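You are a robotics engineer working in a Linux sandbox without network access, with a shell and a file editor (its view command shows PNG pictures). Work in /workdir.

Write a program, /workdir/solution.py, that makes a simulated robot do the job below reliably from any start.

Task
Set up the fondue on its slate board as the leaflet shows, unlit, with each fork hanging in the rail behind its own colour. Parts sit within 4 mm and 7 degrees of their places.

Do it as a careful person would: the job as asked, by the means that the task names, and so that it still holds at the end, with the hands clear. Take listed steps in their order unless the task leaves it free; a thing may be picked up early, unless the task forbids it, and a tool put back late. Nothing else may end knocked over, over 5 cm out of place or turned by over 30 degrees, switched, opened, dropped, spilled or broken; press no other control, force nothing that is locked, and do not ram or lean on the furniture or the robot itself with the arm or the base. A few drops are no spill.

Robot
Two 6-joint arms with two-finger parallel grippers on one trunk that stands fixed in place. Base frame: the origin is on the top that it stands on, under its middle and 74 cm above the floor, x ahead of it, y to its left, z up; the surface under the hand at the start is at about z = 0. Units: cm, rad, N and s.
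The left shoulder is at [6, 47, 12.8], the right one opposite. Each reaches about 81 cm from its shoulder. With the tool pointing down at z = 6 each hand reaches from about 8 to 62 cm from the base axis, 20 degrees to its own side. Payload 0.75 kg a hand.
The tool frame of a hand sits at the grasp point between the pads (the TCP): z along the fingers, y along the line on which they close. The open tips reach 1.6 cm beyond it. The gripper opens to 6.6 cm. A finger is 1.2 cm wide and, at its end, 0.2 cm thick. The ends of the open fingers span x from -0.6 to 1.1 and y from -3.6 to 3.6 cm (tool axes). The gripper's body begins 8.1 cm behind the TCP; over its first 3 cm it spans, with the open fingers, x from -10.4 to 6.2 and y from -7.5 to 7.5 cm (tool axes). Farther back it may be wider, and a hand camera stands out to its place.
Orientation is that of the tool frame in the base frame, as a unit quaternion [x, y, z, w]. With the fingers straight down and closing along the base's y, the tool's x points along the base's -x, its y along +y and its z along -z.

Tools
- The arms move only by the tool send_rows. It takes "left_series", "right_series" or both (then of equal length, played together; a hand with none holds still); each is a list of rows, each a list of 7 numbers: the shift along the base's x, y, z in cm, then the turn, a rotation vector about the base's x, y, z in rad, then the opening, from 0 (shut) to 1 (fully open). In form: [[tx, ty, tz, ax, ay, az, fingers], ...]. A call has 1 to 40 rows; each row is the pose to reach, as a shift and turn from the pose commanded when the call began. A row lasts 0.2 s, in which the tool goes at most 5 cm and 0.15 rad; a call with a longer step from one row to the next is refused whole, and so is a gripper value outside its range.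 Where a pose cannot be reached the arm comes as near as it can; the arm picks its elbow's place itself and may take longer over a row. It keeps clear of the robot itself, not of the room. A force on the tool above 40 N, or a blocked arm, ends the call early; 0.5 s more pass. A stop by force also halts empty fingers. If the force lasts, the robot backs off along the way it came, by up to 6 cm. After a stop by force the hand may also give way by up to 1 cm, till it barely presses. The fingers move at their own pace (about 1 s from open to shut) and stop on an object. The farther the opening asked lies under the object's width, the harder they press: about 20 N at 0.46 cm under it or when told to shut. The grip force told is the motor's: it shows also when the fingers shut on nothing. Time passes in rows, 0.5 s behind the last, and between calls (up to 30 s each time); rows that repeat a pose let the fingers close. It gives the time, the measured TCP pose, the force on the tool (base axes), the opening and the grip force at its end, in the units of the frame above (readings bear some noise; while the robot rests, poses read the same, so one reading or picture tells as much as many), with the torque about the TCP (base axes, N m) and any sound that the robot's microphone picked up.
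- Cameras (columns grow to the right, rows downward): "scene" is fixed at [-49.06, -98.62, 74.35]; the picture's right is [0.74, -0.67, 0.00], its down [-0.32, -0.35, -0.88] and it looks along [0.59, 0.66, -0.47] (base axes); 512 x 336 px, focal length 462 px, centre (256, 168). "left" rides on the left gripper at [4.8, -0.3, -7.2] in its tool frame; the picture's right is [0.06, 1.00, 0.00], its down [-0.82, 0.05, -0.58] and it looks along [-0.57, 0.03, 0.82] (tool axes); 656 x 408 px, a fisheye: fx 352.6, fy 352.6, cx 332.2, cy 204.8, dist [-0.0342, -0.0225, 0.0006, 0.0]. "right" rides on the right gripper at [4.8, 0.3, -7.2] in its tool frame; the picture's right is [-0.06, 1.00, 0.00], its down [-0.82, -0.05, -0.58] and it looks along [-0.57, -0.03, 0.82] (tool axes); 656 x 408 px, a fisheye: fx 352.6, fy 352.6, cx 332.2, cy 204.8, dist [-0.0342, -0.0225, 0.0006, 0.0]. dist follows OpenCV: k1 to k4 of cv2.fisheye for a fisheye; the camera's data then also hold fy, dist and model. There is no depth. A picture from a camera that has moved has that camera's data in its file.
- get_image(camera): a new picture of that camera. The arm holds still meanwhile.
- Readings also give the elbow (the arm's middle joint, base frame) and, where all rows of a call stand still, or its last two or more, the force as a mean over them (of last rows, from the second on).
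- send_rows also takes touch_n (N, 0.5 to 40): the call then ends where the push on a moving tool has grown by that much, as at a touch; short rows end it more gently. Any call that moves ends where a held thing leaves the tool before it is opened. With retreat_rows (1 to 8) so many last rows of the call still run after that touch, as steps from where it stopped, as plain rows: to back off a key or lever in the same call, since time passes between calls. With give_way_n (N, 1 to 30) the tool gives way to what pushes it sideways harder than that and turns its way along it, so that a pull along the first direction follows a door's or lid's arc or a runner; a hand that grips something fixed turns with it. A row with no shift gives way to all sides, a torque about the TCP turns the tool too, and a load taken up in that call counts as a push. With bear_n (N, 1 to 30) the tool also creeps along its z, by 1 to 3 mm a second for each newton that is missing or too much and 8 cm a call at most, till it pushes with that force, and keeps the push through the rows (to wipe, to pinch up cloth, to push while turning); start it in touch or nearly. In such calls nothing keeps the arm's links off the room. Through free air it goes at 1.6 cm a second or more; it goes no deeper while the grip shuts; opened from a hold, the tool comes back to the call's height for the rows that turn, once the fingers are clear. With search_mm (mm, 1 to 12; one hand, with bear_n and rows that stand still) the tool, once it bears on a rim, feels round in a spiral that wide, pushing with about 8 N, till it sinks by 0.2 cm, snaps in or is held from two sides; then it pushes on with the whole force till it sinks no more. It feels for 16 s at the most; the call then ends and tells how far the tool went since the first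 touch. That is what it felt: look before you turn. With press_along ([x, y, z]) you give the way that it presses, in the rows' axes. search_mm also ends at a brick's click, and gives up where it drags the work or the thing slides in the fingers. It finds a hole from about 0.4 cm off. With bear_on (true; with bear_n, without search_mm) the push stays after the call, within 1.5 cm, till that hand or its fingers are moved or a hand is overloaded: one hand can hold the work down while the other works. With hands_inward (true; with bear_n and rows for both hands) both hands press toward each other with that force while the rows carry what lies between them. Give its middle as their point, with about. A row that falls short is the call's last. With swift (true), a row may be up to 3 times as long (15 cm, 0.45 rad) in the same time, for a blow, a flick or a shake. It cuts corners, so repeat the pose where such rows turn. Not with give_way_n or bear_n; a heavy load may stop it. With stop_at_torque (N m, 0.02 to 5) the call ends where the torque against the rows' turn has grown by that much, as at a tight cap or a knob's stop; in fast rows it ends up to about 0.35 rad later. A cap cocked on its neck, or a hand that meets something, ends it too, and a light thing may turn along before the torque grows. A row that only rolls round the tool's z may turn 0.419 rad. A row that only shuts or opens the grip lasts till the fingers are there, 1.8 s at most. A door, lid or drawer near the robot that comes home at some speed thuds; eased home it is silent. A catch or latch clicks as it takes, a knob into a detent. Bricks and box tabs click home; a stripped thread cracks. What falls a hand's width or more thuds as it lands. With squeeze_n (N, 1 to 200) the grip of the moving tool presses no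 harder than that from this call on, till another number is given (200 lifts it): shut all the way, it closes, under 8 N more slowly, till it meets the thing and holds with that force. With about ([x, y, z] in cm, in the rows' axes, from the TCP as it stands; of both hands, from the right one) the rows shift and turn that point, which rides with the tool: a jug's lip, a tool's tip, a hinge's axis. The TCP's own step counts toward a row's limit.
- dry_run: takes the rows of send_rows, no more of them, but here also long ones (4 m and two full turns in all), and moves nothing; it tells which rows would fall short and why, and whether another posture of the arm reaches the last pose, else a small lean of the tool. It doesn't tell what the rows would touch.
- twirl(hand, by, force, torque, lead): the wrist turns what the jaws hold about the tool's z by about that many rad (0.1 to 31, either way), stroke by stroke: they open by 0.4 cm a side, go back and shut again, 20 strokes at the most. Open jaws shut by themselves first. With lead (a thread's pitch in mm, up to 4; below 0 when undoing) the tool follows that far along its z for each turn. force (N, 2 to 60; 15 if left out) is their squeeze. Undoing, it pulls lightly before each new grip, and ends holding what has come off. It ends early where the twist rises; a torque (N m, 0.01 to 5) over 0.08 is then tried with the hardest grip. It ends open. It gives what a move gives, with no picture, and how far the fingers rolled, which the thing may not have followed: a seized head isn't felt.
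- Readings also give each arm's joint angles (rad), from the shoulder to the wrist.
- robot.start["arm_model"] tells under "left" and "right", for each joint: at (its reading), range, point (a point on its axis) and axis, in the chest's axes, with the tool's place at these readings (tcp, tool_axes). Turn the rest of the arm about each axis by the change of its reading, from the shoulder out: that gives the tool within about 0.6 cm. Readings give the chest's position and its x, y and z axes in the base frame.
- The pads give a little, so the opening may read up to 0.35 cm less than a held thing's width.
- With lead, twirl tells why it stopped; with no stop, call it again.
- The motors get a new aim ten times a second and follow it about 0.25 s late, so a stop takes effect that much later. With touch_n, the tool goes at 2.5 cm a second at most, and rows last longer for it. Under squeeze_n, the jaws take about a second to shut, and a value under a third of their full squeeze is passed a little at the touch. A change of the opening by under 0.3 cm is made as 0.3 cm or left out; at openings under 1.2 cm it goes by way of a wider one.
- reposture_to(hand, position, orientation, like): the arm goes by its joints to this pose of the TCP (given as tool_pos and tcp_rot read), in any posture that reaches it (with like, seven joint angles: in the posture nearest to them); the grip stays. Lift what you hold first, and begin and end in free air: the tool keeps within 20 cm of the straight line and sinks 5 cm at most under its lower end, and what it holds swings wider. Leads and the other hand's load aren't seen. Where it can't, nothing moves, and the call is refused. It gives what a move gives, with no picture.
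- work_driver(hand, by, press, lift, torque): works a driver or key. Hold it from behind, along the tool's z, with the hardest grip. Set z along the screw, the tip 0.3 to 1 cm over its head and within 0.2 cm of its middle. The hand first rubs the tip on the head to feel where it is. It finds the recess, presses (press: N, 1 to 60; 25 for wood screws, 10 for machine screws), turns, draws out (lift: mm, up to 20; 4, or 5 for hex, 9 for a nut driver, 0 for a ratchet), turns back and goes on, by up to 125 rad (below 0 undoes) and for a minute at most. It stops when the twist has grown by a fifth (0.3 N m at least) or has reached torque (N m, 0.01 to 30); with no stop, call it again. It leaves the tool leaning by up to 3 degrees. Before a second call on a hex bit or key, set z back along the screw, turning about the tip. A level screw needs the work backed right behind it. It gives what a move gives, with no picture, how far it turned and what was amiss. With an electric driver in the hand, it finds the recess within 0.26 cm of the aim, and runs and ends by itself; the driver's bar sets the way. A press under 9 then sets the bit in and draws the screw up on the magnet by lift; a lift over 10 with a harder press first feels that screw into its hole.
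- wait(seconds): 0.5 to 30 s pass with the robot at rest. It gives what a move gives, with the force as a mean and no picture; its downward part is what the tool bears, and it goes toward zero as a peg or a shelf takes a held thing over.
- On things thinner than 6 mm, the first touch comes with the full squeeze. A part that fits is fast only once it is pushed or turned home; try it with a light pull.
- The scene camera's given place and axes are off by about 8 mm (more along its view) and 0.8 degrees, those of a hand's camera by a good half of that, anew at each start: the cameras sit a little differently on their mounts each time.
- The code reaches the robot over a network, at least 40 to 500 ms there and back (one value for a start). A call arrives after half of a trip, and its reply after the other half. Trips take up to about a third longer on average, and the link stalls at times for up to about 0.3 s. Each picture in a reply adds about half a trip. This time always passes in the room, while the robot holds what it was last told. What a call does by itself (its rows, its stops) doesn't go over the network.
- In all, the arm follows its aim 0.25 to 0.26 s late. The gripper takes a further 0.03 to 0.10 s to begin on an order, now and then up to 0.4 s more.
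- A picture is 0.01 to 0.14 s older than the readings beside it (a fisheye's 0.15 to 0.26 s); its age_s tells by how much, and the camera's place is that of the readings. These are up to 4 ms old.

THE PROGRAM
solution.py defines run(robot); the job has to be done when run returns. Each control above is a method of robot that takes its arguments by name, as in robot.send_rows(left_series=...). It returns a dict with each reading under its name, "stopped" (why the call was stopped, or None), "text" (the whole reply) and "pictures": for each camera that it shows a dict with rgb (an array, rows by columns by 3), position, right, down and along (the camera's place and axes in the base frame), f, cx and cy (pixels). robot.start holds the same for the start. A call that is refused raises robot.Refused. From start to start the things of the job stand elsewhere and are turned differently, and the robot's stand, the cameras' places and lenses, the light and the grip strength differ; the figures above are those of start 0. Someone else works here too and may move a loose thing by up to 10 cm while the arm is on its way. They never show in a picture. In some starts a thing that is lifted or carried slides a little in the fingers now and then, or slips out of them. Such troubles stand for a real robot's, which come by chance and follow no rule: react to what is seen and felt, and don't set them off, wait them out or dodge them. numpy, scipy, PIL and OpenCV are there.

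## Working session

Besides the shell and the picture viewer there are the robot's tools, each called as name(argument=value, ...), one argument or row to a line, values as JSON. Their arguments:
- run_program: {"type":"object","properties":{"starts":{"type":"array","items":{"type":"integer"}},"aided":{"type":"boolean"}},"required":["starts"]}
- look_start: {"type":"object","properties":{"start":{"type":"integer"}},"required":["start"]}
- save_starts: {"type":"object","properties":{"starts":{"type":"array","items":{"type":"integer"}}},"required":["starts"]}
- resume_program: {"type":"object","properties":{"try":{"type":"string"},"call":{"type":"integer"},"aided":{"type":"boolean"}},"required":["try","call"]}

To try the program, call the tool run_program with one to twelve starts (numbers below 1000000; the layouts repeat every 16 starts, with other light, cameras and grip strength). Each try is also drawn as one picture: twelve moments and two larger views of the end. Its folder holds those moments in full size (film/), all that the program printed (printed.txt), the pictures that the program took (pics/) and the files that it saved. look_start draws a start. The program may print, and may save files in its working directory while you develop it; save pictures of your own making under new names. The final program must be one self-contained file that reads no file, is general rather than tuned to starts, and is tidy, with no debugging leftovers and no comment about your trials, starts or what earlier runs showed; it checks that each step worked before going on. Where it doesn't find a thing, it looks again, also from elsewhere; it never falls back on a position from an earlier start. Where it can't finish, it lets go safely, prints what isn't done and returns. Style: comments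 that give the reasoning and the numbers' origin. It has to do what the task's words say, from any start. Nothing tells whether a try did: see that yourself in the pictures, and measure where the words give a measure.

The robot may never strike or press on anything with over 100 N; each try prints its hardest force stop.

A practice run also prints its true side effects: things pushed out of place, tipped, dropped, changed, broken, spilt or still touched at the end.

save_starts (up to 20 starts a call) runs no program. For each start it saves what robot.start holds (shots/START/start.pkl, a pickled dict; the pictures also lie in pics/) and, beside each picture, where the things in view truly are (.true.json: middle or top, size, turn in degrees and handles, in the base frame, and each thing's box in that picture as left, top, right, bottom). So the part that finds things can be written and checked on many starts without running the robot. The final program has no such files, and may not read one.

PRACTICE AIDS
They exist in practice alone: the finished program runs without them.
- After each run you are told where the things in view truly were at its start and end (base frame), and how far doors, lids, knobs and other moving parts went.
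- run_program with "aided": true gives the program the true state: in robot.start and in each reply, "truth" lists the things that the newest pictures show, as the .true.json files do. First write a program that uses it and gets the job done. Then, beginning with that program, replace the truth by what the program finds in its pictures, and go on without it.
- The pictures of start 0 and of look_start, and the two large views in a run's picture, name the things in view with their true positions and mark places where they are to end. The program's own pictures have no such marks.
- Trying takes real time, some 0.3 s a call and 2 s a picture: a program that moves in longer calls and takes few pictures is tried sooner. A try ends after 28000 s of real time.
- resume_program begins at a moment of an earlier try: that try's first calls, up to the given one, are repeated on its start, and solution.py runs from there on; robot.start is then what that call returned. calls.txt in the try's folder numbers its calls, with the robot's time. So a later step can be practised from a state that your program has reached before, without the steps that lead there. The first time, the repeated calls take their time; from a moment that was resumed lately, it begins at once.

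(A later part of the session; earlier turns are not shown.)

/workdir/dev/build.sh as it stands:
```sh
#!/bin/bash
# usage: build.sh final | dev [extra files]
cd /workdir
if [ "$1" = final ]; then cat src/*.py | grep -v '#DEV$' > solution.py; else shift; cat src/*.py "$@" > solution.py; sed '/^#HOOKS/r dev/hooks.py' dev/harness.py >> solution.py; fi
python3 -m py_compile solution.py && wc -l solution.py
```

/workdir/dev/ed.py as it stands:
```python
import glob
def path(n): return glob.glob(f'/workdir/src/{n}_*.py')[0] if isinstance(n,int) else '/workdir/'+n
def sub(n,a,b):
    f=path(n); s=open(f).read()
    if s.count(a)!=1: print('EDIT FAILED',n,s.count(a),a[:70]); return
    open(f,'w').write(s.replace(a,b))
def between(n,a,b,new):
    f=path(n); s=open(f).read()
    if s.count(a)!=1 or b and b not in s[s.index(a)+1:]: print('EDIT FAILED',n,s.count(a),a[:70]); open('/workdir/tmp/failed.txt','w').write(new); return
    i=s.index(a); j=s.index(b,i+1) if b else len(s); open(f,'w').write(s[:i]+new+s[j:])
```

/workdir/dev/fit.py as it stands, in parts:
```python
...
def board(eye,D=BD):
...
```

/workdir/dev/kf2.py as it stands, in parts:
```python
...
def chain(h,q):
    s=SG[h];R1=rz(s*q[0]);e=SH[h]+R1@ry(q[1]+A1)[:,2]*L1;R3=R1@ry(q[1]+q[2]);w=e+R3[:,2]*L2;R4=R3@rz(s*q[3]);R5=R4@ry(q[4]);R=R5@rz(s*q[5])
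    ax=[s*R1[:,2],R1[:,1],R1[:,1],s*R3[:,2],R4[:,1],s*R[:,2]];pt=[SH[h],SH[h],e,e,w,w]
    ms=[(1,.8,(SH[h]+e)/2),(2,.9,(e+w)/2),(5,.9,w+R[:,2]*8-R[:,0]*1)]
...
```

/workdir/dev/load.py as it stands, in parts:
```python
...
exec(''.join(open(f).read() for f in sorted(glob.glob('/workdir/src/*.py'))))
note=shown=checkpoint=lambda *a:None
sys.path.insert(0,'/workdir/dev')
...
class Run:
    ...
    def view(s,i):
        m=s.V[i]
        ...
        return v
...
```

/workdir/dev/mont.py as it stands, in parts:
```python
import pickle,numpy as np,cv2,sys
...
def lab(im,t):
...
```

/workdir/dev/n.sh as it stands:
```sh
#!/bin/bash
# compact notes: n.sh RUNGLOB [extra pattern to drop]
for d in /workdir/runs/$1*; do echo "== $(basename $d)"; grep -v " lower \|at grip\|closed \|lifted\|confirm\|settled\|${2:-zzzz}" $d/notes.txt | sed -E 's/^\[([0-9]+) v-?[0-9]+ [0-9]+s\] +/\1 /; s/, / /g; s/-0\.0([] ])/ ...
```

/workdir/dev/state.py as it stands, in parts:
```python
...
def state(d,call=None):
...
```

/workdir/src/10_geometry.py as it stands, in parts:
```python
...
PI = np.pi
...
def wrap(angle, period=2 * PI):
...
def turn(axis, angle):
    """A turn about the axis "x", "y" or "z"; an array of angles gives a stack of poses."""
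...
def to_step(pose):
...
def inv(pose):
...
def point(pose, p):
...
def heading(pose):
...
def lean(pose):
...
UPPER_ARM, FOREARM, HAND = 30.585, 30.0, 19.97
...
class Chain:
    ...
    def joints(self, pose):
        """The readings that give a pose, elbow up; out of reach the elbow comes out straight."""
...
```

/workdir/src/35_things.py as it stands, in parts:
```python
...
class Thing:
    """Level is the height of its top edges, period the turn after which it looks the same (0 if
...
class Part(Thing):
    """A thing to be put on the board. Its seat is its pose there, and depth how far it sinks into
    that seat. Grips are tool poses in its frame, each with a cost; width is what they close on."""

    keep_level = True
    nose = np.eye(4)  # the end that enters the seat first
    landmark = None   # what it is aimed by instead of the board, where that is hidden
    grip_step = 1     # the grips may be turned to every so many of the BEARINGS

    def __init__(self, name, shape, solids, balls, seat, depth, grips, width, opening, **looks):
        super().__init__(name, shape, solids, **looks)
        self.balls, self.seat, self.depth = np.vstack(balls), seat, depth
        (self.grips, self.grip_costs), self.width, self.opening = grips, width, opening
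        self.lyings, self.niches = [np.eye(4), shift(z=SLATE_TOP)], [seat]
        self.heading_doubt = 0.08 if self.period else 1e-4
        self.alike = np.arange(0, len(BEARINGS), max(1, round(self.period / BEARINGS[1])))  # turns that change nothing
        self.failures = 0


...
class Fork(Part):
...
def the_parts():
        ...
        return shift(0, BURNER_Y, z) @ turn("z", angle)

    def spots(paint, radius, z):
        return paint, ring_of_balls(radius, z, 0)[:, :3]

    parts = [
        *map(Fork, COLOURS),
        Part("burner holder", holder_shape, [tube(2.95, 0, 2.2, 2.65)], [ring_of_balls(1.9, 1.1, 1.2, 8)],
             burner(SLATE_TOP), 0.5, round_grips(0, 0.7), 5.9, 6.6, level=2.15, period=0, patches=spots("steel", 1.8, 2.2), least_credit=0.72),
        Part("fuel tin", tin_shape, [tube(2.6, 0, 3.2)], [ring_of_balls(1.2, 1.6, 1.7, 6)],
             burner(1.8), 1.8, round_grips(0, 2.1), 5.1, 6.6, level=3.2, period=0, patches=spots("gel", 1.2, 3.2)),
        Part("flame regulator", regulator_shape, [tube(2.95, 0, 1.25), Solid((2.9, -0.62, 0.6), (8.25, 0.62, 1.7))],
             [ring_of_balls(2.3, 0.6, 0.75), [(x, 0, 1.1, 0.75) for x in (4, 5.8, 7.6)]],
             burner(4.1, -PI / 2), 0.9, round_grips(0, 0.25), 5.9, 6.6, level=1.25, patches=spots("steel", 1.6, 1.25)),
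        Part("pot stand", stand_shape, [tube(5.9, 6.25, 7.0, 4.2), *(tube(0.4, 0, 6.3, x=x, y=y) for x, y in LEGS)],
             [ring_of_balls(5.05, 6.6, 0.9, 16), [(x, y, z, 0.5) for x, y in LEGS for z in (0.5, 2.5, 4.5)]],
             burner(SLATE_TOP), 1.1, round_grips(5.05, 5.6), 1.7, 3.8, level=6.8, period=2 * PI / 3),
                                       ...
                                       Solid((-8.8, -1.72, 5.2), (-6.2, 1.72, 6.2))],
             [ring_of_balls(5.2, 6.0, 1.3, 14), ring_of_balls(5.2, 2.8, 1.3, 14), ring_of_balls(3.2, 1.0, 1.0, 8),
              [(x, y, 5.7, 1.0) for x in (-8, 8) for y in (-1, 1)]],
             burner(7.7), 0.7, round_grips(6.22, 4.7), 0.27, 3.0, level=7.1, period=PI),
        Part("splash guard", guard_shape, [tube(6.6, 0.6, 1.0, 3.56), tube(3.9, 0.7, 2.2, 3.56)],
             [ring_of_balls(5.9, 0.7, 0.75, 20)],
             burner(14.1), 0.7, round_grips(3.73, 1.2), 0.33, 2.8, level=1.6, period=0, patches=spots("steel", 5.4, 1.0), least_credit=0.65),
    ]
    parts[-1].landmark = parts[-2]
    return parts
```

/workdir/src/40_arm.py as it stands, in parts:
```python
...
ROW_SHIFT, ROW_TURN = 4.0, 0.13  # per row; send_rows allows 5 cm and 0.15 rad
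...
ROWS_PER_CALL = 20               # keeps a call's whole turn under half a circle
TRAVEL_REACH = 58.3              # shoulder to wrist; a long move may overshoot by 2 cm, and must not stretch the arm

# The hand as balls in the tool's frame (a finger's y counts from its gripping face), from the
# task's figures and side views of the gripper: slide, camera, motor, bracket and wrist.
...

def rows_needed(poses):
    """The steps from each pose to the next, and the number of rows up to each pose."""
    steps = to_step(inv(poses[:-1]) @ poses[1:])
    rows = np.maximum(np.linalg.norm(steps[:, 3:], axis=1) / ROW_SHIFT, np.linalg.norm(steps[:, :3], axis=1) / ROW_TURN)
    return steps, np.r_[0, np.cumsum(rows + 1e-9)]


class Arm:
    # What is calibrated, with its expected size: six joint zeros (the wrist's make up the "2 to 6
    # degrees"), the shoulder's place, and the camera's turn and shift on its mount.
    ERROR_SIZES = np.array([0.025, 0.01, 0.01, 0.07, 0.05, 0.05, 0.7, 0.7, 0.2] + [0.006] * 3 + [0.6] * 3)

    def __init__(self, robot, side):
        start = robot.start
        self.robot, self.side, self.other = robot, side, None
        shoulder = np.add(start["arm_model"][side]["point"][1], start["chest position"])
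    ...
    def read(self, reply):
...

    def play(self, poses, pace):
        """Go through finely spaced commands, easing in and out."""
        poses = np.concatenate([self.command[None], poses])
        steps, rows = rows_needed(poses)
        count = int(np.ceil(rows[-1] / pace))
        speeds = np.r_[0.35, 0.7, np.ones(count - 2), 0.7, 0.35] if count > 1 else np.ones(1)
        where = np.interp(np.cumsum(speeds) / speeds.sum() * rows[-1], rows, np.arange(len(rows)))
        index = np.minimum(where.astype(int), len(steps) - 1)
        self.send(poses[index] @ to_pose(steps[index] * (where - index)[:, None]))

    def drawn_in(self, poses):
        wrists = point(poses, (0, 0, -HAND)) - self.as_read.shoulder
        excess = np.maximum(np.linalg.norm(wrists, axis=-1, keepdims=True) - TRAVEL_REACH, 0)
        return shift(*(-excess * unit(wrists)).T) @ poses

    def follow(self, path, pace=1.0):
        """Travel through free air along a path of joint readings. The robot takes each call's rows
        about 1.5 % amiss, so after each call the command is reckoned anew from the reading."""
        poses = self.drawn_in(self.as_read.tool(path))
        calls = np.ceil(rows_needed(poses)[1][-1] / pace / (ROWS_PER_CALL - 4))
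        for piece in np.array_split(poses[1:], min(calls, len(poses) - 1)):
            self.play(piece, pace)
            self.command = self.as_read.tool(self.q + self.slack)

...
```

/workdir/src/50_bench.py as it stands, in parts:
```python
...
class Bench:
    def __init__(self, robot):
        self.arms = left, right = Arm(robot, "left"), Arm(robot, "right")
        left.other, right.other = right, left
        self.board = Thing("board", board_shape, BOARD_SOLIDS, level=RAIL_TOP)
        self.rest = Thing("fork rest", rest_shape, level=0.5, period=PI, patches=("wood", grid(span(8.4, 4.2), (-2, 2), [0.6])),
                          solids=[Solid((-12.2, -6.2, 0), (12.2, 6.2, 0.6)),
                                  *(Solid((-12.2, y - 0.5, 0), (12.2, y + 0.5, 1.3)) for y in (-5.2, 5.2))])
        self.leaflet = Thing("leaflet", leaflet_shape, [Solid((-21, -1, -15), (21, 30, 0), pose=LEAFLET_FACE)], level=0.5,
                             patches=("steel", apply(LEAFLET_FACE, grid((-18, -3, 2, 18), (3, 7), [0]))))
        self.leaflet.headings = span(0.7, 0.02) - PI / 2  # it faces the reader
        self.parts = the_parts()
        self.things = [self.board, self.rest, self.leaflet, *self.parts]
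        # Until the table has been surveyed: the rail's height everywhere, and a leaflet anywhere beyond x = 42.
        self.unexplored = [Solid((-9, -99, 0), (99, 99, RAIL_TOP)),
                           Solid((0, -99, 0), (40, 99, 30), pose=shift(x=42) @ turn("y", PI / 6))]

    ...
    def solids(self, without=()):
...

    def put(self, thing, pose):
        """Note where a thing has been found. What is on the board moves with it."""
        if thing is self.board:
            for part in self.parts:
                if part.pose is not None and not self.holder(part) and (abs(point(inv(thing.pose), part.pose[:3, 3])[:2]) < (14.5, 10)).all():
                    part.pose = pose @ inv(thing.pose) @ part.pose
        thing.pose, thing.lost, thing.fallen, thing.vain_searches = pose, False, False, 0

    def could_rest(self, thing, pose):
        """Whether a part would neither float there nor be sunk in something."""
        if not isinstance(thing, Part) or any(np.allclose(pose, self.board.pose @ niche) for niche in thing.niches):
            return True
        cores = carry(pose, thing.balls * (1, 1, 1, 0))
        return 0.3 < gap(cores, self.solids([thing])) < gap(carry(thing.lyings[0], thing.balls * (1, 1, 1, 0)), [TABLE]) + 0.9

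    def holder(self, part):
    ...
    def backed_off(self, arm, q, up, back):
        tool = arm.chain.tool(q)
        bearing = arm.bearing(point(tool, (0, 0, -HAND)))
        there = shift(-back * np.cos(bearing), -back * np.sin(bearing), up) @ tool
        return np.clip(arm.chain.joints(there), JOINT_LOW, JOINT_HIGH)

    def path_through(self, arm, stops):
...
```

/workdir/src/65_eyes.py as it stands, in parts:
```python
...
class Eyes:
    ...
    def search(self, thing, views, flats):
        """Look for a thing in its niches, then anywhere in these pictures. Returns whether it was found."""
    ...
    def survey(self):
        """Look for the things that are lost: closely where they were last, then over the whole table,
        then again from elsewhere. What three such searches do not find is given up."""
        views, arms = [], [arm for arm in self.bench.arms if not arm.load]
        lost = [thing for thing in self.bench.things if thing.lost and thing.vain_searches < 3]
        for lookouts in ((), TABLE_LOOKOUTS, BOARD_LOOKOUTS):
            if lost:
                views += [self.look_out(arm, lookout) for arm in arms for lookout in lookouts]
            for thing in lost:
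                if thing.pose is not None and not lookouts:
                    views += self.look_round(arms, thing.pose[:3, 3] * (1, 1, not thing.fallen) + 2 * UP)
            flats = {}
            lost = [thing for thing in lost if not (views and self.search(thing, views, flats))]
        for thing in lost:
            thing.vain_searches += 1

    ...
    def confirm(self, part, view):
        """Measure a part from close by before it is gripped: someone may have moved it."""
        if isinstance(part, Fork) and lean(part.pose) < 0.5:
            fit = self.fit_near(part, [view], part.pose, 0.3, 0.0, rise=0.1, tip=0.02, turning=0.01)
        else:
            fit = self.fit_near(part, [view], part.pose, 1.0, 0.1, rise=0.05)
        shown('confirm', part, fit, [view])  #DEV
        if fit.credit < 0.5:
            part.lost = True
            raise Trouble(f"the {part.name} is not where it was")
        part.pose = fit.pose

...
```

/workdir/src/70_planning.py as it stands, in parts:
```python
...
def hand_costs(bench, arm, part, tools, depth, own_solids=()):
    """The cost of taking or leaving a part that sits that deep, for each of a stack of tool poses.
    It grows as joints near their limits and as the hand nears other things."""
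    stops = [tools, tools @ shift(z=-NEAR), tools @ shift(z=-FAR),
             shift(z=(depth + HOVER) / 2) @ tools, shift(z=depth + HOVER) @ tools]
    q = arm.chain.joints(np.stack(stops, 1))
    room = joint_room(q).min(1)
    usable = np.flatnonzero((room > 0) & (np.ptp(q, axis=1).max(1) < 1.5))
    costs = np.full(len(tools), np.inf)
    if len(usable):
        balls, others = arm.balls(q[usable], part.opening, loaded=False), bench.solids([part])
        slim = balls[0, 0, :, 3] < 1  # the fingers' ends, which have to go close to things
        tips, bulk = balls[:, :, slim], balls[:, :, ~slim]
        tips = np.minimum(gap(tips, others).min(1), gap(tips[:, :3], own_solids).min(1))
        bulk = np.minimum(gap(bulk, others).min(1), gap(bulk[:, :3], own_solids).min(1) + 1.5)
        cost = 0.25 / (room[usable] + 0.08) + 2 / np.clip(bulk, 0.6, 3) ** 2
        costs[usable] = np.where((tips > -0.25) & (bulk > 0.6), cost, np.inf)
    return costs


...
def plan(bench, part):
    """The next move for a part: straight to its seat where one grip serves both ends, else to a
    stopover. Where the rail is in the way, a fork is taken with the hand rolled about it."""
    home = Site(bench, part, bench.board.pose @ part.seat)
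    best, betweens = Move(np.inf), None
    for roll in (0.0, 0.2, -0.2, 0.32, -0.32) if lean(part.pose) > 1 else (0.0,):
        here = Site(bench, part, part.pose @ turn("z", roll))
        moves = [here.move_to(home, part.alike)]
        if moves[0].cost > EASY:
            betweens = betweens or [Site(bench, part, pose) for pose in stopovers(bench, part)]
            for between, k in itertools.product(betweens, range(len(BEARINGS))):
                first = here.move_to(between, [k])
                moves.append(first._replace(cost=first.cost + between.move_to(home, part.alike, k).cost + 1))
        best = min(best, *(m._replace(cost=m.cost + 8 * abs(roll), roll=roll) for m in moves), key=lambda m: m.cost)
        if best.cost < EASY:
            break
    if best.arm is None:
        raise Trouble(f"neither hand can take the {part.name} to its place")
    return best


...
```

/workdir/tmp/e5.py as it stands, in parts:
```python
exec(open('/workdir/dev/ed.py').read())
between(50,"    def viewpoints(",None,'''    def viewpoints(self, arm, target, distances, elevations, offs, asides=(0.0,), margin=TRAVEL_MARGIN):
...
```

```bash
cd /workdir; export OMP_NUM_THREADS=1; cat > tmp/e6.py <<'E'
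exec(open('/workdir/dev/ed.py').read())
between(40,'def rows_needed(poses):','class Arm:','')
sub(40,'''    def play(self, poses, pace):''','''    def rows_needed(self, poses):
        """The steps from each pose to the next, and the number of rows up to each pose."""
        steps = to_step(inv(poses[:-1]) @ poses[1:])
        rows = np.maximum(np.linalg.norm(steps[:, 3:], axis=1) / ROW_SHIFT, np.linalg.norm(steps[:, :3], axis=1) / ROW_TURN)
        if self.load and self.load.heavy:
            # Under 1.2 rad the loaded elbow's friction reads as over 40 N on the tool, unless it bends slowly.
            rows = np.maximum(rows, abs(np.diff(np.minimum(self.as_read.joints(poses)[:, 2], 1.2))) / 0.03)
        return steps, np.r_[0, np.cumsum(rows + 1e-9)]

    def play(self, poses, pace):''')
sub(40,'steps, rows = rows_needed(poses)','steps, rows = self.rows_needed(poses)')
sub(40,'np.ceil(rows_needed(poses)','np.ceil(self.rows_needed(poses)')
sub(40,'def drawn_in(self, poses):','def drawn_in(self, poses, reach=TRAVEL_REACH):')
sub(40,'keepdims=True) - TRAVEL_REACH, 0)','keepdims=True) - reach, 0)')
sub(40,'''and must not stretch the arm
''','''and must not stretch the arm
HEAVY_REACH = 55.5               # beyond it the elbow's friction under the pot reads as over 20 N even at rest
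''')
sub(50,'''up) @ tool
        return np.clip(''','''up) @ tool
        there = arm.drawn_in(there, HEAVY_REACH if arm.load and arm.load.heavy else TRAVEL_REACH)
        return np.clip(''')
sub(35,'''    keep_level = True
    nose''','''    keep_level = True
    heavy = False
    nose''')
sub(35,'''    parts[-1].landmark = parts[-2]
''','''    pot, guard = parts[-2:]
    pot.heavy, guard.landmark = True, pot
''')
sub(70,'''        costs[usable] = np.where(''','''        if part.heavy:
            reach = np.linalg.norm(point(stops[-1][usable], (0, 0, -HAND)) - arm.chain.shoulder, axis=1)
            cost += 0.6 * np.maximum(reach - HEAVY_REACH, 0)
        costs[usable] = np.where(''')
# holder without paint
sub(35,'level=2.15, period=0, patches=spots("steel", 1.8, 2.2), least_credit=0.72)','level=2.15, period=0, least_credit=0.72)')
sub(65,'''        lost = [thing for thing in self.bench.things if thing.lost and thing.vain_searches < 3]
''','''        lost = [thing for thing in self.bench.things if thing.lost and thing.vain_searches < 3]
        lost.sort(key=lambda thing: thing.least_credit)  # what is easily mistaken comes when the rest is known
''')
sub(65,'''        if fit.credit < 0.5:
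            part.lost = True
''','''        if (fit.credit if isinstance(part, Fork) else fit.match * min(fit.count / 40, 1)) < 0.5:  # from close by steel mirrors any colour
            self.bench.lose(part)
''')
between(50,'    def put(self, thing, pose):','    def could_rest','''    def riders(self, support):
        """The parts that are on the board, or on the fork rest."""
        if support not in (self.board, self.rest) or support.pose is None:
            return []
        return [part for part in self.parts if part.pose is not None and not self.holder(part) and part.pose[2, 3] > 1
                and (abs(point(inv(support.pose), part.pose[:3, 3])[:2]) < support.solids[0].high[:2]).all()]

    def put(self, thing, pose):
        """Note where a thing has been found. What is on it has moved with it."""
        if thing.pose is not None and 0 < thing.period < 2 * PI and lean(pose) < 0.1:
            change = heading(pose) - heading(thing.pose)
            pose = pose @ turn("z", wrap(change, thing.period) - change)
        for part in self.riders(thing):
            part.pose = pose @ inv(thing.pose) @ part.pose
        thing.pose, thing.lost, thing.fallen, thing.vain_searches = pose, False, False, 0

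    def lose(self, part):
        """A part is not where it was: it has been moved, or else what it is on."""
        part.lost = True
        for support in (self.board, self.rest):
            support.lost |= part in self.riders(support)

''')
sub(70,'''    if best.arm is None:
        raise''','''    if best.arm is None:
        bench.lose(part)  # perhaps it has been seen wrongly
        raise''')
E
python3 tmp/e6.py; cat dev/t_find.py; cat > dev/t_survey.py <<'E'
__name__='x'
exec(open('/workdir/dev/state.py').read())
for d in sorted(glob.glob('runs/'+sys.argv[1])):
    R,b,T=state(d); k=min(R.L['checkpoints']); old={n:t.pose for n,t in T.items()}
    idx=[i for i,v in enumerate(R.V) if v['call']<=k]
    first=min(min(f['views']) for f in R.L['fits'] if f['what'].startswith('search'))
    idx=idx[-12:] if idx[-1]-first<12 else idx[-20:-8]
    views=[R.view(i) for i in idx]; e=Eyes(b); res={}
    shown=lambda w,t,f,v,quiet=0: res.__setitem__(t.name,f.credit)
    for t in b.things[1:]: t.pose,t.lost=None,True
    flats={}; t0=time.time()
    for t in sorted(b.things[1:],key=lambda t:t.least_credit): e.search(t,views,flats)
    print(d[5:],f'{time.time()-t0:.0f}s',*[f"{t.name[:3]}:{res.get(t.name,0):.2f}"+('LOST' if t.lost else '' if np.linalg.norm((t.pose-old[t.name])[:3,3])<.4 else f'({np.linalg.norm((t.pose-old[t.name])[:3,3]):.1f})') for t in b.things[1:]])
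E
python3 dev/t_survey.py "01[56]*"; python3 dev/t_plan.py "range(16)" | awk '{print $1,$(NF-1)}' | xargs
```

```text
exec(open('dev/load.py').read())
for d in sys.argv[1:]:
    R=Run(d); V=R.tagged('survey'); T=first_truth(R); E=Eyes(R.bench); flats={}
    T['flame regulator']=T['flame regulator']@shift(x=-2.65); T['leaflet']=T['leaflet']@shift(y=-9.65)
    for c,x in zip(('yellow','blue','purple','red','white','green'),np.arange(-10.5,11,4.2)): T[c+' fork']=T['fork rest']@shift(x,.2,1.8)@turn('z',PI)@turn('x',PI/2)
    print(d)
    for t in R.bench.things[1:]:
        t0=time.time(); F=E.search(t,V,flats)
        print(f'  {t.name[:12]:12} {time.time()-t0:.1f}s',end=' ')
        for f in F:
            e=(f.pose-T[t.name])[:3,3]; ok=np.linalg.norm(e)<1.5
            print((f'<{e} {np.degrees(wrap(heading(f.pose)-heading(T[t.name]),t.period if t.period and "fork"!=t.name[-4:] else 2*PI)) if t.period else 0:.1f}> ' if ok else '')+f'{f.count}/{f.match:.2f}/{f.paint:.1f}',end='  ')
        print()
0 pot:L1.3t12 1 pot:L1.9t30 2 pot:L3.8t42 3 pot:L1.3t12 4 pot:L2.7t42 5 pot:L1.1t6 6 pot:L1.7t24 7 pot:L1.1t6 8 pot:L3.4t42 9 pot:L2.8t36 10 pot:L1.9t30 11 pot:L1.2t6 12 pot:L2.2t36 13 pot:L2.0t30 14 pot:L1.6t24 15 pot:L1.3t12Traceback (most recent call last):
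  File "/workdir/dev/t_survey.py", line 12, in <module>
    for t in sorted(b.things[1:],key=lambda t:t.least_credit): e.search(t,views,flats)
                                                               ~~~~~~~~^^^^^^^^^^^^^^^
  File "<string>", line 1421, in search
NameError: name '_LOG' is not defined
```

```bash
cd /workdir; export OMP_NUM_THREADS=1; cat > tmp/e7.py <<'E'
exec(open('/workdir/dev/ed.py').read())
sub(50,'''        self.rest = Thing(''','''        self.board.niches = [np.eye(4)]  # where it was
        self.rest = Thing(''')
sub('dev/load.py','note=shown=checkpoint=lambda *a:None','note=shown=checkpoint=truly=lambda *a,**k:None; _LOG=dict(views=[])')
E
python3 tmp/e7.py; python3 dev/t_survey.py "01[56]*"
```

```text
015_start1 18s for:0.68 lea:0.91 red:0.73 yel:0.79 gre:0.82 blu:0.92 whi:0.92 pur:0.81 bur:0.91 fue:0.93 fla:0.87 pot:0.97 fon:0.68 spl:0.99
015_start13 23s for:0.75 lea:0.99 red:0.83 yel:0.86 gre:0.90 blu:0.95 whi:0.93 pur:0.98 bur:0.95 fue:0.99 fla:0.90 pot:0.96 fon:0.67 spl:0.97
015_start2 19s for:0.75 lea:0.96 red:0.84 yel:0.89 gre:0.90 blu:0.91 whi:0.92 pur:0.90 bur:0.96 fue:0.97 fla:0.98 pot:0.97 fon:0.69 spl:0.99
015_start3 19s for:0.66 lea:0.76 red:0.81 yel:0.83 gre:0.78 blu:0.95 whi:0.95 pur:0.92 bur:0.97 fue:0.98 fla:0.90 pot:0.97 fon:0.68 spl:1.00
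016_start4 16s for:0.62 lea:0.90 red:0.80(1.3) yel:0.62(1.3) gre:0.86 blu:0.82 whi:0.95 pur:0.82 bur:0.91 fue:0.97 fla:0.84 pot:0.95 fon:0.66 spl:0.90
016_start5 17s for:0.62 lea:0.79 red:0.77 yel:0.68(1.5) gre:0.81 blu:0.79(1.4) whi:0.96 pur:0.83 bur:0.89 fue:0.95 fla:0.91 pot:0.96 fon:0.68 spl:1.00
016_start6 16s for:0.67 lea:0.93 red:0.84 yel:0.80 gre:0.92 blu:0.95 whi:0.93 pur:0.91 bur:0.94 fue:0.97 fla:0.93 pot:0.97 fon:0.67 spl:0.97
016_start7 15s for:0.67 lea:0.97 red:0.85 yel:0.82 gre:0.83 blu:0.85 whi:0.91 pur:0.92 bur:0.89 fue:0.97 fla:0.95 pot:0.97 fon:0.64 spl:0.97
016_start8 16s for:0.70 lea:0.97 red:0.81 yel:0.84 gre:0.85 blu:0.92 whi:0.97 pur:0.85 bur:0.93 fue:1.00 fla:0.94 pot:0.97 fon:0.63 spl:0.97
016_start9 17s for:0.78 lea:0.78 red:0.94 yel:0.82 gre:0.84 blu:0.91 whi:0.94 pur:0.94 bur:0.95 fue:0.98 fla:0.93 pot:0.95 fon:0.63 spl:0.98
```

```bash
cd /workdir; dev/build.sh dev
```

```text
1988 solution.py
```

run_program(
  starts=[10,11,12,14,15,16],
  aided=true,
)

```text
start 10: the program ran to its end; ended at 1306 s after 996 calls; force stops 0; side effects: none; picture: runs/019_start10/film.png
truly, at the start (base frame, cm): fondue board middle [41.9, -3.4, 6.3], turned -91.0 degrees; burner holder middle [18.5, 2.2, 1.1], turned -172.0 degrees; fuel tin middle [16.0, -10.0, 1.6], turned 160.0 degrees; flame regulator middle [24.8, -15.9, 0.9], turned -80.0 degrees; pot stand middle [22.5, 23.1, 3.5], turned -178.0 degrees; fondue pot middle [54.3, 24.9, 3.6], turned -28.0 degrees; splash guard middle [25.2, 44.7, 1.1], turned -86.0 degrees; fondue fork middle [35.0, -38.4, 1.8], turned -123.0 degrees; fondue fork middle [41.7, -27.8, 1.8], turned -123.0 degrees; fondue fork middle [30.5, -45.5, 1.8], turned -123.0 degrees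; fondue fork middle [39.5, -31.3, 1.8], turned -123.0 degrees; fondue fork middle [32.7, -41.9, 1.8], turned -123.0 degrees; fondue fork middle [37.2, -34.8, 1.8], turned -123.0 degrees; fork rest middle [37.2, -37.3, 0.8], turned -123.0 degrees
truly, at the end (base frame, cm): fondue board middle [41.9, -3.4, 6.3], turned -91.0 degrees; burner holder middle [39.7, -3.4, 2.5], turned 157.0 degrees; fuel tin middle [39.7, -3.5, 3.4], turned -142.0 degrees; flame regulator middle [37.1, -3.4, 5.0], turned 179.0 degrees; pot stand middle [39.7, -3.3, 4.9], turned 28.0 degrees; fondue pot middle [39.6, -3.3, 11.3], turned -93.0 degrees; splash guard middle [39.7, -3.3, 15.2], turned 121.0 degrees; fondue fork middle [50.6, 6.3, 11.3], turned -91.0 degrees; fondue fork middle [50.4, 2.3, 11.3], turned -91.0 degrees; fondue fork middle [50.3, -1.6, 11.3], turned -91.0 degrees; fondue fork middle [50.3, -5.6, 11.3], turned -91.0 degrees; fondue fork middle [50.1, -9.6, 11.3], turned -91.0 degrees; fondue fork middle [50.0, -13.6, 11.3], turned -91.0 degrees; fork rest middle [37.2, -37.3, 0.8], turned -123.0 degrees
Setback: the splash guard is not where it was.
The fondue is set up.

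start 11: the program ran to its end; ended at 2535 s after 1976 calls; force stops 0; side effects: none; picture: runs/019_start11/film.png
truly, at the start (base frame, cm): fondue board middle [37.2, 2.0, 6.3], turned -92.0 degrees; burner holder middle [13.5, 17.6, 1.1], turned 117.0 degrees; fuel tin middle [17.1, -0.3, 1.6], turned 174.0 degrees; flame regulator middle [10.3, -15.6, 0.9], turned -91.0 degrees; pot stand middle [21.9, 29.7, 3.5], turned -96.0 degrees; fondue pot middle [46.1, 33.1, 3.6], turned 156.0 degrees; splash guard middle [22.9, 50.9, 1.1], turned -141.0 degrees; fondue fork middle [30.7, -31.0, 1.8], turned -120.0 degrees; fondue fork middle [37.0, -20.1, 1.8], turned -120.0 degrees; fondue fork middle [26.5, -38.3, 1.8], turned -120.0 degrees; fondue fork middle [34.9, -23.7, 1.8], turned -120.0 degrees; fondue fork middle [28.6, -34.7, 1.8], turned -120.0 degrees; fondue fork middle [32.8, -27.4, 1.8], turned -120.0 degrees; fork rest middle [32.9, -29.8, 0.8], turned -120.0 degrees; leaflet middle [63.5, -21.1, 13.3], turned -80.0 degrees
truly, at the end (base frame, cm): fondue board middle [37.2, 2.0, 6.3], turned -92.0 degrees; burner holder middle [35.0, 2.1, 2.5], turned 43.0 degrees; fuel tin middle [35.0, 2.0, 3.4], turned -127.0 degrees; flame regulator middle [32.5, 2.1, 5.0], turned 178.0 degrees; pot stand middle [35.0, 2.0, 4.9], turned 148.0 degrees; fondue pot middle [34.9, 2.0, 11.3], turned 88.0 degrees; splash guard middle [34.9, 2.0, 15.2], turned -66.0 degrees; fondue fork middle [45.9, 11.6, 11.3], turned -92.0 degrees; fondue fork middle [45.8, 7.7, 11.3], turned -93.0 degrees; fondue fork middle [45.7, 3.7, 11.3], turned -92.0 degrees; fondue fork middle [45.5, -0.3, 11.3], turned -92.0 degrees; fondue fork middle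 [31.8, -11.9, 2.0], turned 145.0 degrees; fondue fork middle [45.3, -8.3, 11.3], turned -91.0 degrees; fork rest middle [32.9, -29.8, 0.8], turned -120.0 degrees
Setback: the white fork has shifted in the fingers.
Setback: the white fork has shifted in the fingers.
Setback: the white fork has shifted in the fingers.
Setback: the white fork has shifted in the fingers.
Setback: the white fork has shifted in the fingers.
Setback: the white fork has shifted in the fingers.
Setback: the white fork has shifted in the fingers.
Setback: the white fork has shifted in the fingers.
Setback: the white fork has shifted in the fingers.
Setback: the purple fork does not go in.
Setback: the purple fork does not go in.
Setback: the purple fork does not go in.
Setback: neither hand can take the white fork to its place.
Setback: neither hand can take the white fork to its place.
Setback: neither hand can take the white fork to its place.
Setback: neither hand can take the white fork to its place.
Setback: neither hand can take the white fork to its place.
Setback: neither hand can take the white fork to its place.
Setback: neither hand can take the white fork to its place.
Setback: neither hand can take the white fork to its place.
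Not in place: white fork.

start 12: the program ran to its end; ended at 1633 s after 1061 calls; force stops 0; side effects: none; picture: runs/019_start12/film.png
truly, at the start (base frame, cm): fondue board middle [36.9, -9.4, 6.3], turned -91.0 degrees; burner holder middle [14.3, -3.6, 1.1], turned -102.0 degrees; fuel tin middle [17.7, -13.5, 1.6], turned 103.0 degrees; flame regulator middle [16.8, -23.3, 0.9], turned -10.0 degrees; pot stand middle [24.7, 14.4, 3.5], turned -97.0 degrees; fondue pot middle [43.1, 18.5, 3.6], turned -1.0 degrees; splash guard middle [33.0, 39.7, 1.1], turned -42.0 degrees; fondue fork middle [33.0, -43.7, 1.8], turned -82.0 degrees; fondue fork middle [31.3, -31.2, 1.8], turned -82.0 degrees; fondue fork middle [34.2, -52.0, 1.8], turned -82.0 degrees; fondue fork middle [31.9, -35.4, 1.8], turned -82.0 degrees; fondue fork middle [33.6, -47.8, 1.8], turned -82.0 degrees; fondue fork middle [32.4, -39.5, 1.8], turned -82.0 degrees; fork rest middle [34.0, -41.4, 0.8], turned -82.0 degrees; leaflet middle [64.4, -39.7, 13.3], turned -102.0 degrees
truly, at the end (base frame, cm): fondue board middle [36.9, -9.4, 6.3], turned -91.0 degrees; burner holder middle [34.7, -9.3, 2.5], turned 109.0 degrees; flame regulator middle [32.1, -9.3, 5.0], turned 179.0 degrees; pot stand middle [34.7, -9.3, 4.9], turned -91.0 degrees; fondue pot middle [34.8, -9.3, 11.3], turned -93.0 degrees; splash guard middle [34.7, -9.3, 15.2], turned -161.0 degrees; fondue fork middle [45.4, 0.5, 11.3], turned -91.0 degrees; fondue fork middle [45.4, -3.4, 11.3], turned -91.0 degrees; fondue fork middle [45.3, -7.5, 11.3], turned -91.0 degrees; fondue fork middle [45.3, -11.4, 11.3], turned -91.0 degrees; fondue fork middle [45.3, -15.5, 11.3],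 turned -91.0 degrees; fondue fork middle [45.2, -19.4, 11.3], turned -91.0 degrees; fork rest middle [34.0, -41.4, 0.8], turned -82.0 degrees; leaflet middle [64.4, -39.7, 13.3], turned -102.0 degrees
Setback: the burner holder has slipped out.
Setback: the fuel tin is not where it was.
The fondue is set up.

start 14: the program ran to its end; ended at 2569 s after 2134 calls; force stops 0; side effects: none; picture: runs/019_start14/film.png
truly, at the start (base frame, cm): fondue board middle [41.4, -1.5, 6.3], turned -94.0 degrees; burner holder middle [14.7, -12.8, 1.1], turned 95.0 degrees; fuel tin middle [25.6, -0.9, 1.6], turned -95.0 degrees; flame regulator middle [16.0, -1.4, 0.9], turned -109.0 degrees; pot stand middle [18.2, 18.7, 3.5], turned 27.0 degrees; fondue pot middle [49.9, 29.4, 3.6], turned 20.0 degrees; splash guard middle [28.1, 41.1, 1.1], turned -48.0 degrees; fondue fork middle [28.7, -37.2, 1.8], turned -106.0 degrees; fondue fork middle [32.1, -25.1, 1.8], turned -106.0 degrees; fondue fork middle [26.4, -45.3, 1.8], turned -106.0 degrees; fondue fork middle [30.9, -29.1, 1.8], turned -106.0 degrees; fondue fork middle [27.5, -41.2, 1.8], turned -106.0 degrees; fondue fork middle [29.8, -33.2, 1.8], turned -106.0 degrees; fork rest middle [30.5, -35.5, 0.8], turned -106.0 degrees; leaflet middle [67.4, -35.3, 13.3], turned -86.0 degrees
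truly, at the end (base frame, cm): fondue board middle [41.4, -1.5, 6.3], turned -94.0 degrees; burner holder middle [39.1, -1.4, 2.5], turned -14.0 degrees; fuel tin middle [39.1, -1.5, 3.4], turned -160.0 degrees; flame regulator middle [36.5, -1.2, 5.0], turned 176.0 degrees; pot stand middle [39.1, -1.4, 4.9], turned 146.0 degrees; fondue pot middle [39.1, -1.5, 11.3], turned -95.0 degrees; splash guard middle [39.1, -1.5, 15.2], turned 24.0 degrees; fondue fork middle [45.8, 9.4, 13.2], turned 177.0 degrees; fondue fork middle [50.1, 3.9, 11.3], turned -94.0 degrees; fondue fork middle [49.8, 0.0, 11.3], turned -93.0 degrees; fondue fork middle [49.7, -4.0, 11.3], turned -94.0 degrees; fondue fork middle [49.3, -8.1, 11.3], turned -94.0 degrees; fondue fork middle [49.1, -12.0, 11.3], turned -93.0 degrees; fork rest middle [30.5, -35.5, 0.8], turned -106.0 degrees
Setback: the red fork does not go in.
Setback: the red fork has shifted in the fingers.
Setback: there is nowhere to leave the red fork.
Setback: neither hand can take the red fork to its place.
Setback: neither hand can take the red fork to its place.
Not in place: red fork.

start 15: the program ran to its end; ended at 1388 s after 979 calls; force stops 0; side effects: none; picture: runs/019_start15/film.png
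truly, at the start (base frame, cm): fondue board middle [44.0, 4.1, 6.3], turned 177.0 degrees; burner holder middle [16.4, 11.1, 1.1], turned 20.0 degrees; fuel tin middle [21.0, -0.3, 1.6], turned 24.0 degrees; flame regulator middle [37.3, -13.0, 0.9], turned 8.0 degrees; pot stand middle [26.7, 25.0, 3.5], turned -89.0 degrees; fondue pot middle [47.8, 31.6, 3.6], turned -151.0 degrees; splash guard middle [26.9, 45.3, 1.1], turned 72.0 degrees; fondue fork middle [31.6, -33.4, 1.8], turned -85.0 degrees; fondue fork middle [30.5, -20.8, 1.8], turned -85.0 degrees; fondue fork middle [32.3, -41.8, 1.8], turned -85.0 degrees; fondue fork middle [30.9, -25.0, 1.8], turned -85.0 degrees; fondue fork middle [31.9, -37.6, 1.8], turned -85.0 degrees; fondue fork middle [31.2, -29.2, 1.8], turned -85.0 degrees; fork rest middle [32.7, -31.2, 0.8], turned -85.0 degrees; leaflet middle [58.9, -31.5, 13.3], turned -98.0 degrees
truly, at the end (base frame, cm): fondue board middle [44.0, 4.1, 6.3], turned 177.0 degrees; burner holder middle [44.0, 6.3, 2.5], turned 152.0 degrees; fuel tin middle [44.0, 6.3, 3.4], turned 1.0 degrees; flame regulator middle [44.2, 8.9, 5.0], turned 87.0 degrees; pot stand middle [44.1, 6.3, 4.9], turned 57.0 degrees; fondue pot middle [44.2, 6.3, 11.3], turned 176.0 degrees; splash guard middle [44.2, 6.3, 15.2], turned -97.0 degrees; fondue fork middle [45.5, -4.4, 11.3], turned -3.0 degrees; fondue fork middle [41.6, -4.1, 11.3], turned -3.0 degrees; fondue fork middle [37.5, -4.0, 11.3], turned -3.0 degrees; fondue fork middle [33.6, -3.8, 11.3], turned -3.0 degrees; fork rest middle [32.7, -31.1, 0.8], turned -85.0 degrees; leaflet middle [58.9, -31.5, 13.3], turned -98.0 degrees
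Setback: neither hand can take the red fork to its place.
The fondue is set up.

start 16: the program ran to its end; ended at 1701 s after 1200 calls; force stops 0; side effects: none; picture: runs/019_start16/film.png
truly, at the start (base frame, cm): fondue board middle [41.3, 3.6, 6.3], turned -89.0 degrees; burner holder middle [13.3, 4.3, 1.1], turned -38.0 degrees; fuel tin middle [25.7, 3.4, 1.6], turned 113.0 degrees; flame regulator middle [22.5, -9.7, 0.9], turned -116.0 degrees; pot stand middle [36.6, 27.4, 3.5], turned -95.0 degrees; fondue pot middle [54.8, 33.8, 3.6], turned -109.0 degrees; splash guard middle [27.8, 49.7, 1.1], turned 148.0 degrees; fondue fork middle [34.3, -33.7, 1.8], turned -89.0 degrees; fondue fork middle [34.0, -21.1, 1.8], turned -89.0 degrees; fondue fork middle [34.5, -42.1, 1.8], turned -89.0 degrees; fondue fork middle [34.1, -25.3, 1.8], turned -89.0 degrees; fondue fork middle [34.4, -37.9, 1.8], turned -89.0 degrees; fondue fork middle [34.2, -29.5, 1.8], turned -89.0 degrees; fork rest middle [35.6, -31.5, 0.8], turned -89.0 degrees; leaflet middle [70.8, -31.2, 13.3], turned -83.0 degrees
truly, at the end (base frame, cm): fondue board middle [41.3, 3.6, 6.3], turned -89.0 degrees; burner holder middle [39.1, 3.5, 2.5], turned 22.0 degrees; fuel tin middle [39.1, 3.5, 3.4], turned 84.0 degrees; flame regulator middle [36.5, 3.4, 5.0], turned -179.0 degrees; pot stand middle [39.0, 3.6, 4.9], turned 151.0 degrees; fondue pot middle [39.0, 3.7, 11.3], turned -82.0 degrees; splash guard middle [39.1, 3.8, 15.2], turned -152.0 degrees; fondue fork middle [49.5, 13.7, 11.3], turned -89.0 degrees; fondue fork middle [49.5, 9.8, 11.3], turned -91.0 degrees; fondue fork middle [49.7, 5.8, 11.3], turned -88.0 degrees; fondue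 fork middle [49.8, 1.7, 11.3], turned -89.0 degrees; fondue fork middle [49.8, -2.2, 11.3], turned -88.0 degrees; fondue fork middle [49.9, -6.3, 11.3], turned -88.0 degrees; fork rest middle [35.6, -31.5, 0.8], turned -89.0 degrees
Setback: the fondue pot has been moved.
Setback: the splash guard is not where it was.
The fondue is set up.
```

```bash
cd /workdir; dev/n.sh 019_start11 "inspect\|register\|search" | sed -n 1,95p
```

```text
== 019_start11
59 calib [0 2 3 4 5 5 7 8 9 10 10 11 13 15 16 17 18 19] [] .566 [37.452 1.915 -1.604] [.004 .002 -.003 -.023 .004 -.038 .134 -.227 -.075 .00
160 MOVE red fork right 5.641 tilt 90 0 [2.0 8.4 12.8]
188 hold#16 149 .83  turn [0 .01 0] nose [-.05 -.15 -.01]
211 lowered .007 .007 TRUE [2.01 8.48 11.4] 0
221 placed [.01 -.01 0 -.11 -.14 -.16] TRUE [2.01 8.48 11.3] 0
221 MOVE red fork left 1.944 tilt 80 0 [-10 8.4 12.8]
258 hold#21 162 .83  turn [-.01 -.01 0] nose [-.06 .1 -.14]
285 lowered -.014 -.014 TRUE [-9.9 8.36 11.4] 0
295 placed [.01 0 0 .19 -.13 -.23] TRUE [-9.9 8.36 11.3] 0
295 MOVE yellow fork right 6.405 tilt 80 0 [2.0 8.4 12.8]
324 hold#26 78 .83  turn [-.01 0 0] nose [.17 -.26 .02]
347 lowered -.06 -.06 TRUE [2.01 8.38 11.4] 0
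357 placed [0 0 0 .03 -.06 -.06] TRUE [2.01 8.38 11.3] 0
357 MOVE yellow fork left 2.576 tilt 90 0 [-6.0 8.4 12.8]
395 hold#30 193 .76  turn [.01 0 0] nose [-.32 .07 -.31]
425 lowered -.025 -.025 TRUE [-6.0 8.4 11.5] -1
435 placed [-.02 .02 -.01 .24 .14 -.2] TRUE [-6.0 8.4 11.3] -1
435 MOVE green fork right 3.809 tilt 90 0 [-2.0 8.4 12.8]
466 hold#35 134 .95  turn [.01 -.01 0] nose [.08 .04 .02]
489 lowered -.08 -.08 TRUE [-2.0 8.44 11.3] 0
499 placed [-.02 -.04 0 -.17 .1 -.24] TRUE [-2.0 8.44 11.3] 0
499 MOVE blue fork right 3.941 tilt 90 0 [2.0 8.4 12.8]
529 hold#40 187 .91  turn [.01 0 0] nose [.05 -.02 .07]
552 lowered -.052 -.052 TRUE [2.01 8.38 11.3] 0
562 placed [-.02 -.02 0 -.09 .02 -.09] TRUE [2.01 8.38 11.3] 0
562 MOVE white fork right 2.756 tilt 90 0 [6.0 8.4 12.8]
595 hold#46 100 .76  turn [-.02 -.04 0] nose [.57 -.04 -1.32]
603 hold#48 101 .68  turn [.04 -.05 0] nose [.82 .41 -1.61]
610 hold#50 103 .6  turn [.03 -.05 0] nose [.81 .52 -1.41]
618 hold#52 114 .68  turn [.11 -.03 0] nose [1.83 1.93 -1.28]
618 TROUBLE the white fork has shifted in the fingers
638 hold#54 114 .61  turn [-.02 .22 0] nose [-3.58 -.65 -2.41]
638 TROUBLE the white fork has shifted in the fingers
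653 hold#56 104 .7  turn [-.02 0 0] nose [-.35 -.2 -2.26]
653 TROUBLE the white fork has shifted in the fingers
668 hold#58 96 .71  turn [-.13 -.01 0] nose [-.04 -2.93 -1.33]
668 TROUBLE the white fork has shifted in the fingers
684 hold#59 168 .53  turn [.08 -.11 0] nose [2.86 1.67 .6]
684 TROUBLE the white fork has shifted in the fingers
698 hold#61 93 .61  turn [-.03 .07 0] nose [-1.52 -.66 -.69]
707 hold#63 103 .7  turn [0 -.01 0] nose [.24 .88 -2.01]
707 TROUBLE the white fork has shifted in the fingers
727 hold#65 109 .72  turn [-.03 -.03 0] nose [.03 -.66 -2.25]
727 TROUBLE the white fork has shifted in the fingers
742 hold#67 8 .88  turn [.02 -.02 0] nose [.55 .75 .46]
752 hold#69 11 .64  turn [-.01 -.05 0] nose [1.37 -.17 .68]
762 hold#71 63 .6  turn [.05 -.26 0] nose [8.39 1.18 .56]
762 TROUBLE the white fork has shifted in the fingers
773 hold#73 10 .8  turn [.05 -.03 0] nose [.83 1.21 -1.52]
773 TROUBLE the white fork has shifted in the fingers
841 MOVE purple fork right 1.91 tilt 80 0 [10 8.4 12.8]
869 hold#78 84 .82  turn [-.02 0 0] nose [.05 -.24 .1]
878 lowered 9.7 9.689 TRUE [10.01 8.45 21.1] 1
888 hold#80 99 .83  turn [-.03 0 0] nose [-.01 -.39 .03]
901 lowered 9.724 9.714 TRUE [9.81 8.35 21.1] 1
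911 hold#82 92 .88  turn [.01 .02 0] nose [-.17 -.11 .01]
926 lowered 9.727 9.789 TRUE [9.71 8.34 21.2] 0
937 hold#84 95 .83  turn [-.04 0 0] nose [.06 -.59 -.01]
946 lowered 9.693 9.754 TRUE [9.51 8.34 21.2] 0
956 hold#86 95 .77  turn [-.02 0 0] nose [.02 -.24 -.02]
967 lowered 9.61 9.623 TRUE [9.52 8.24 21.1] 0
977 hold#87 181 .89  turn [.1 .04 0] nose [-.48 1.35 .13]
985 hold#89 95 .83  turn [-.03 -.01 0] nose [.09 -.29 0]
1000 lowered 9.741 9.741 TRUE [9.81 8.35 21.1] 1
1010 hold#91 99 .84  turn [-.03 0 0] nose [.05 -.53 -.05]
1021 lowered 9.66 9.659 TRUE [9.52 8.14 21.1] 1
1024 TROUBLE the purple fork does not go in
1037 hold#93 90 .83  turn [.02 .02 0] nose [-.25 .2 .01]
1048 lowered 9.686 9.686 TRUE [9.61 8.34 21.1] 1
1059 hold#95 91 .85  turn [-.05 0 0] nose [-.04 -.44 .04]
1069 lowered 9.669 9.719 TRUE [9.42 8.23 21.1] 1
1079 hold#97 88 .86  turn [0 .01 0] nose [.04 -.2 0]
1093 lowered 9.674 9.673 TRUE [9.42 8.13 21.1] 1
1103 hold#99 96 .77  turn [0 .01 0] nose [-.14 -.05 -.03]
1112 lowered 9.647 9.647 TRUE [9.32 8.13 21.1] 1
1122 hold#101 92 .88  turn [.01 .02 0] nose [-.29 .22 .02]
1132 lowered 9.667 9.666 TRUE [9.52 8.24 21.1] 1
1143 hold#103 90 .84  turn [.01 .01 0] nose [-.06 .03 0]
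1157 lowered 9.653 9.653 TRUE [9.42 8.23 21.1] 1
1167 hold#105 92 .8  turn [-.03 0 0] nose [.04 -.34 .01]
1176 lowered 9.635 9.697 TRUE [9.32 8.23 21.2] 1
1186 hold#107 86 .81  turn [.03 .02 0] nose [-.24 .3 .01]
1195 lowered 9.67 9.672 TRUE [9.32 8.13 21.1] 1
1198 TROUBLE the purple fork does not go in
1212 hold#109 90 .88  turn [-.02 .01 0] nose [-.08 -.31 .03]
1227 lowered 9.632 9.631 TRUE [5.32 8.19 21.1] 1
1237 hold#111 76 .89  turn [.01 .01 0] nose [-.04 .03 -.09]
1246 lowered 9.57 9.56 TRUE [5.22 8.09 21.1] 1
1256 hold#113 100 .78  turn [-.03 -.01 0] nose [.07 -.27 .14]
1267 lowered 9.615 9.625 TRUE [5.31 8.29 21.1] 1
1278 hold#115 100 .85  turn [.02 .02 0] nose [-.16 .06 -.02]
1291 lowered 9.629 9.633 TRUE [5.12 7.98 21.1] 1
1301 hold#117 100 .86  turn [-.03 -.03 0] nose [.53 -.51 .08]
1313 lowered 9.593 9.596 TRUE [5.03 7.78 21.0] 1
```

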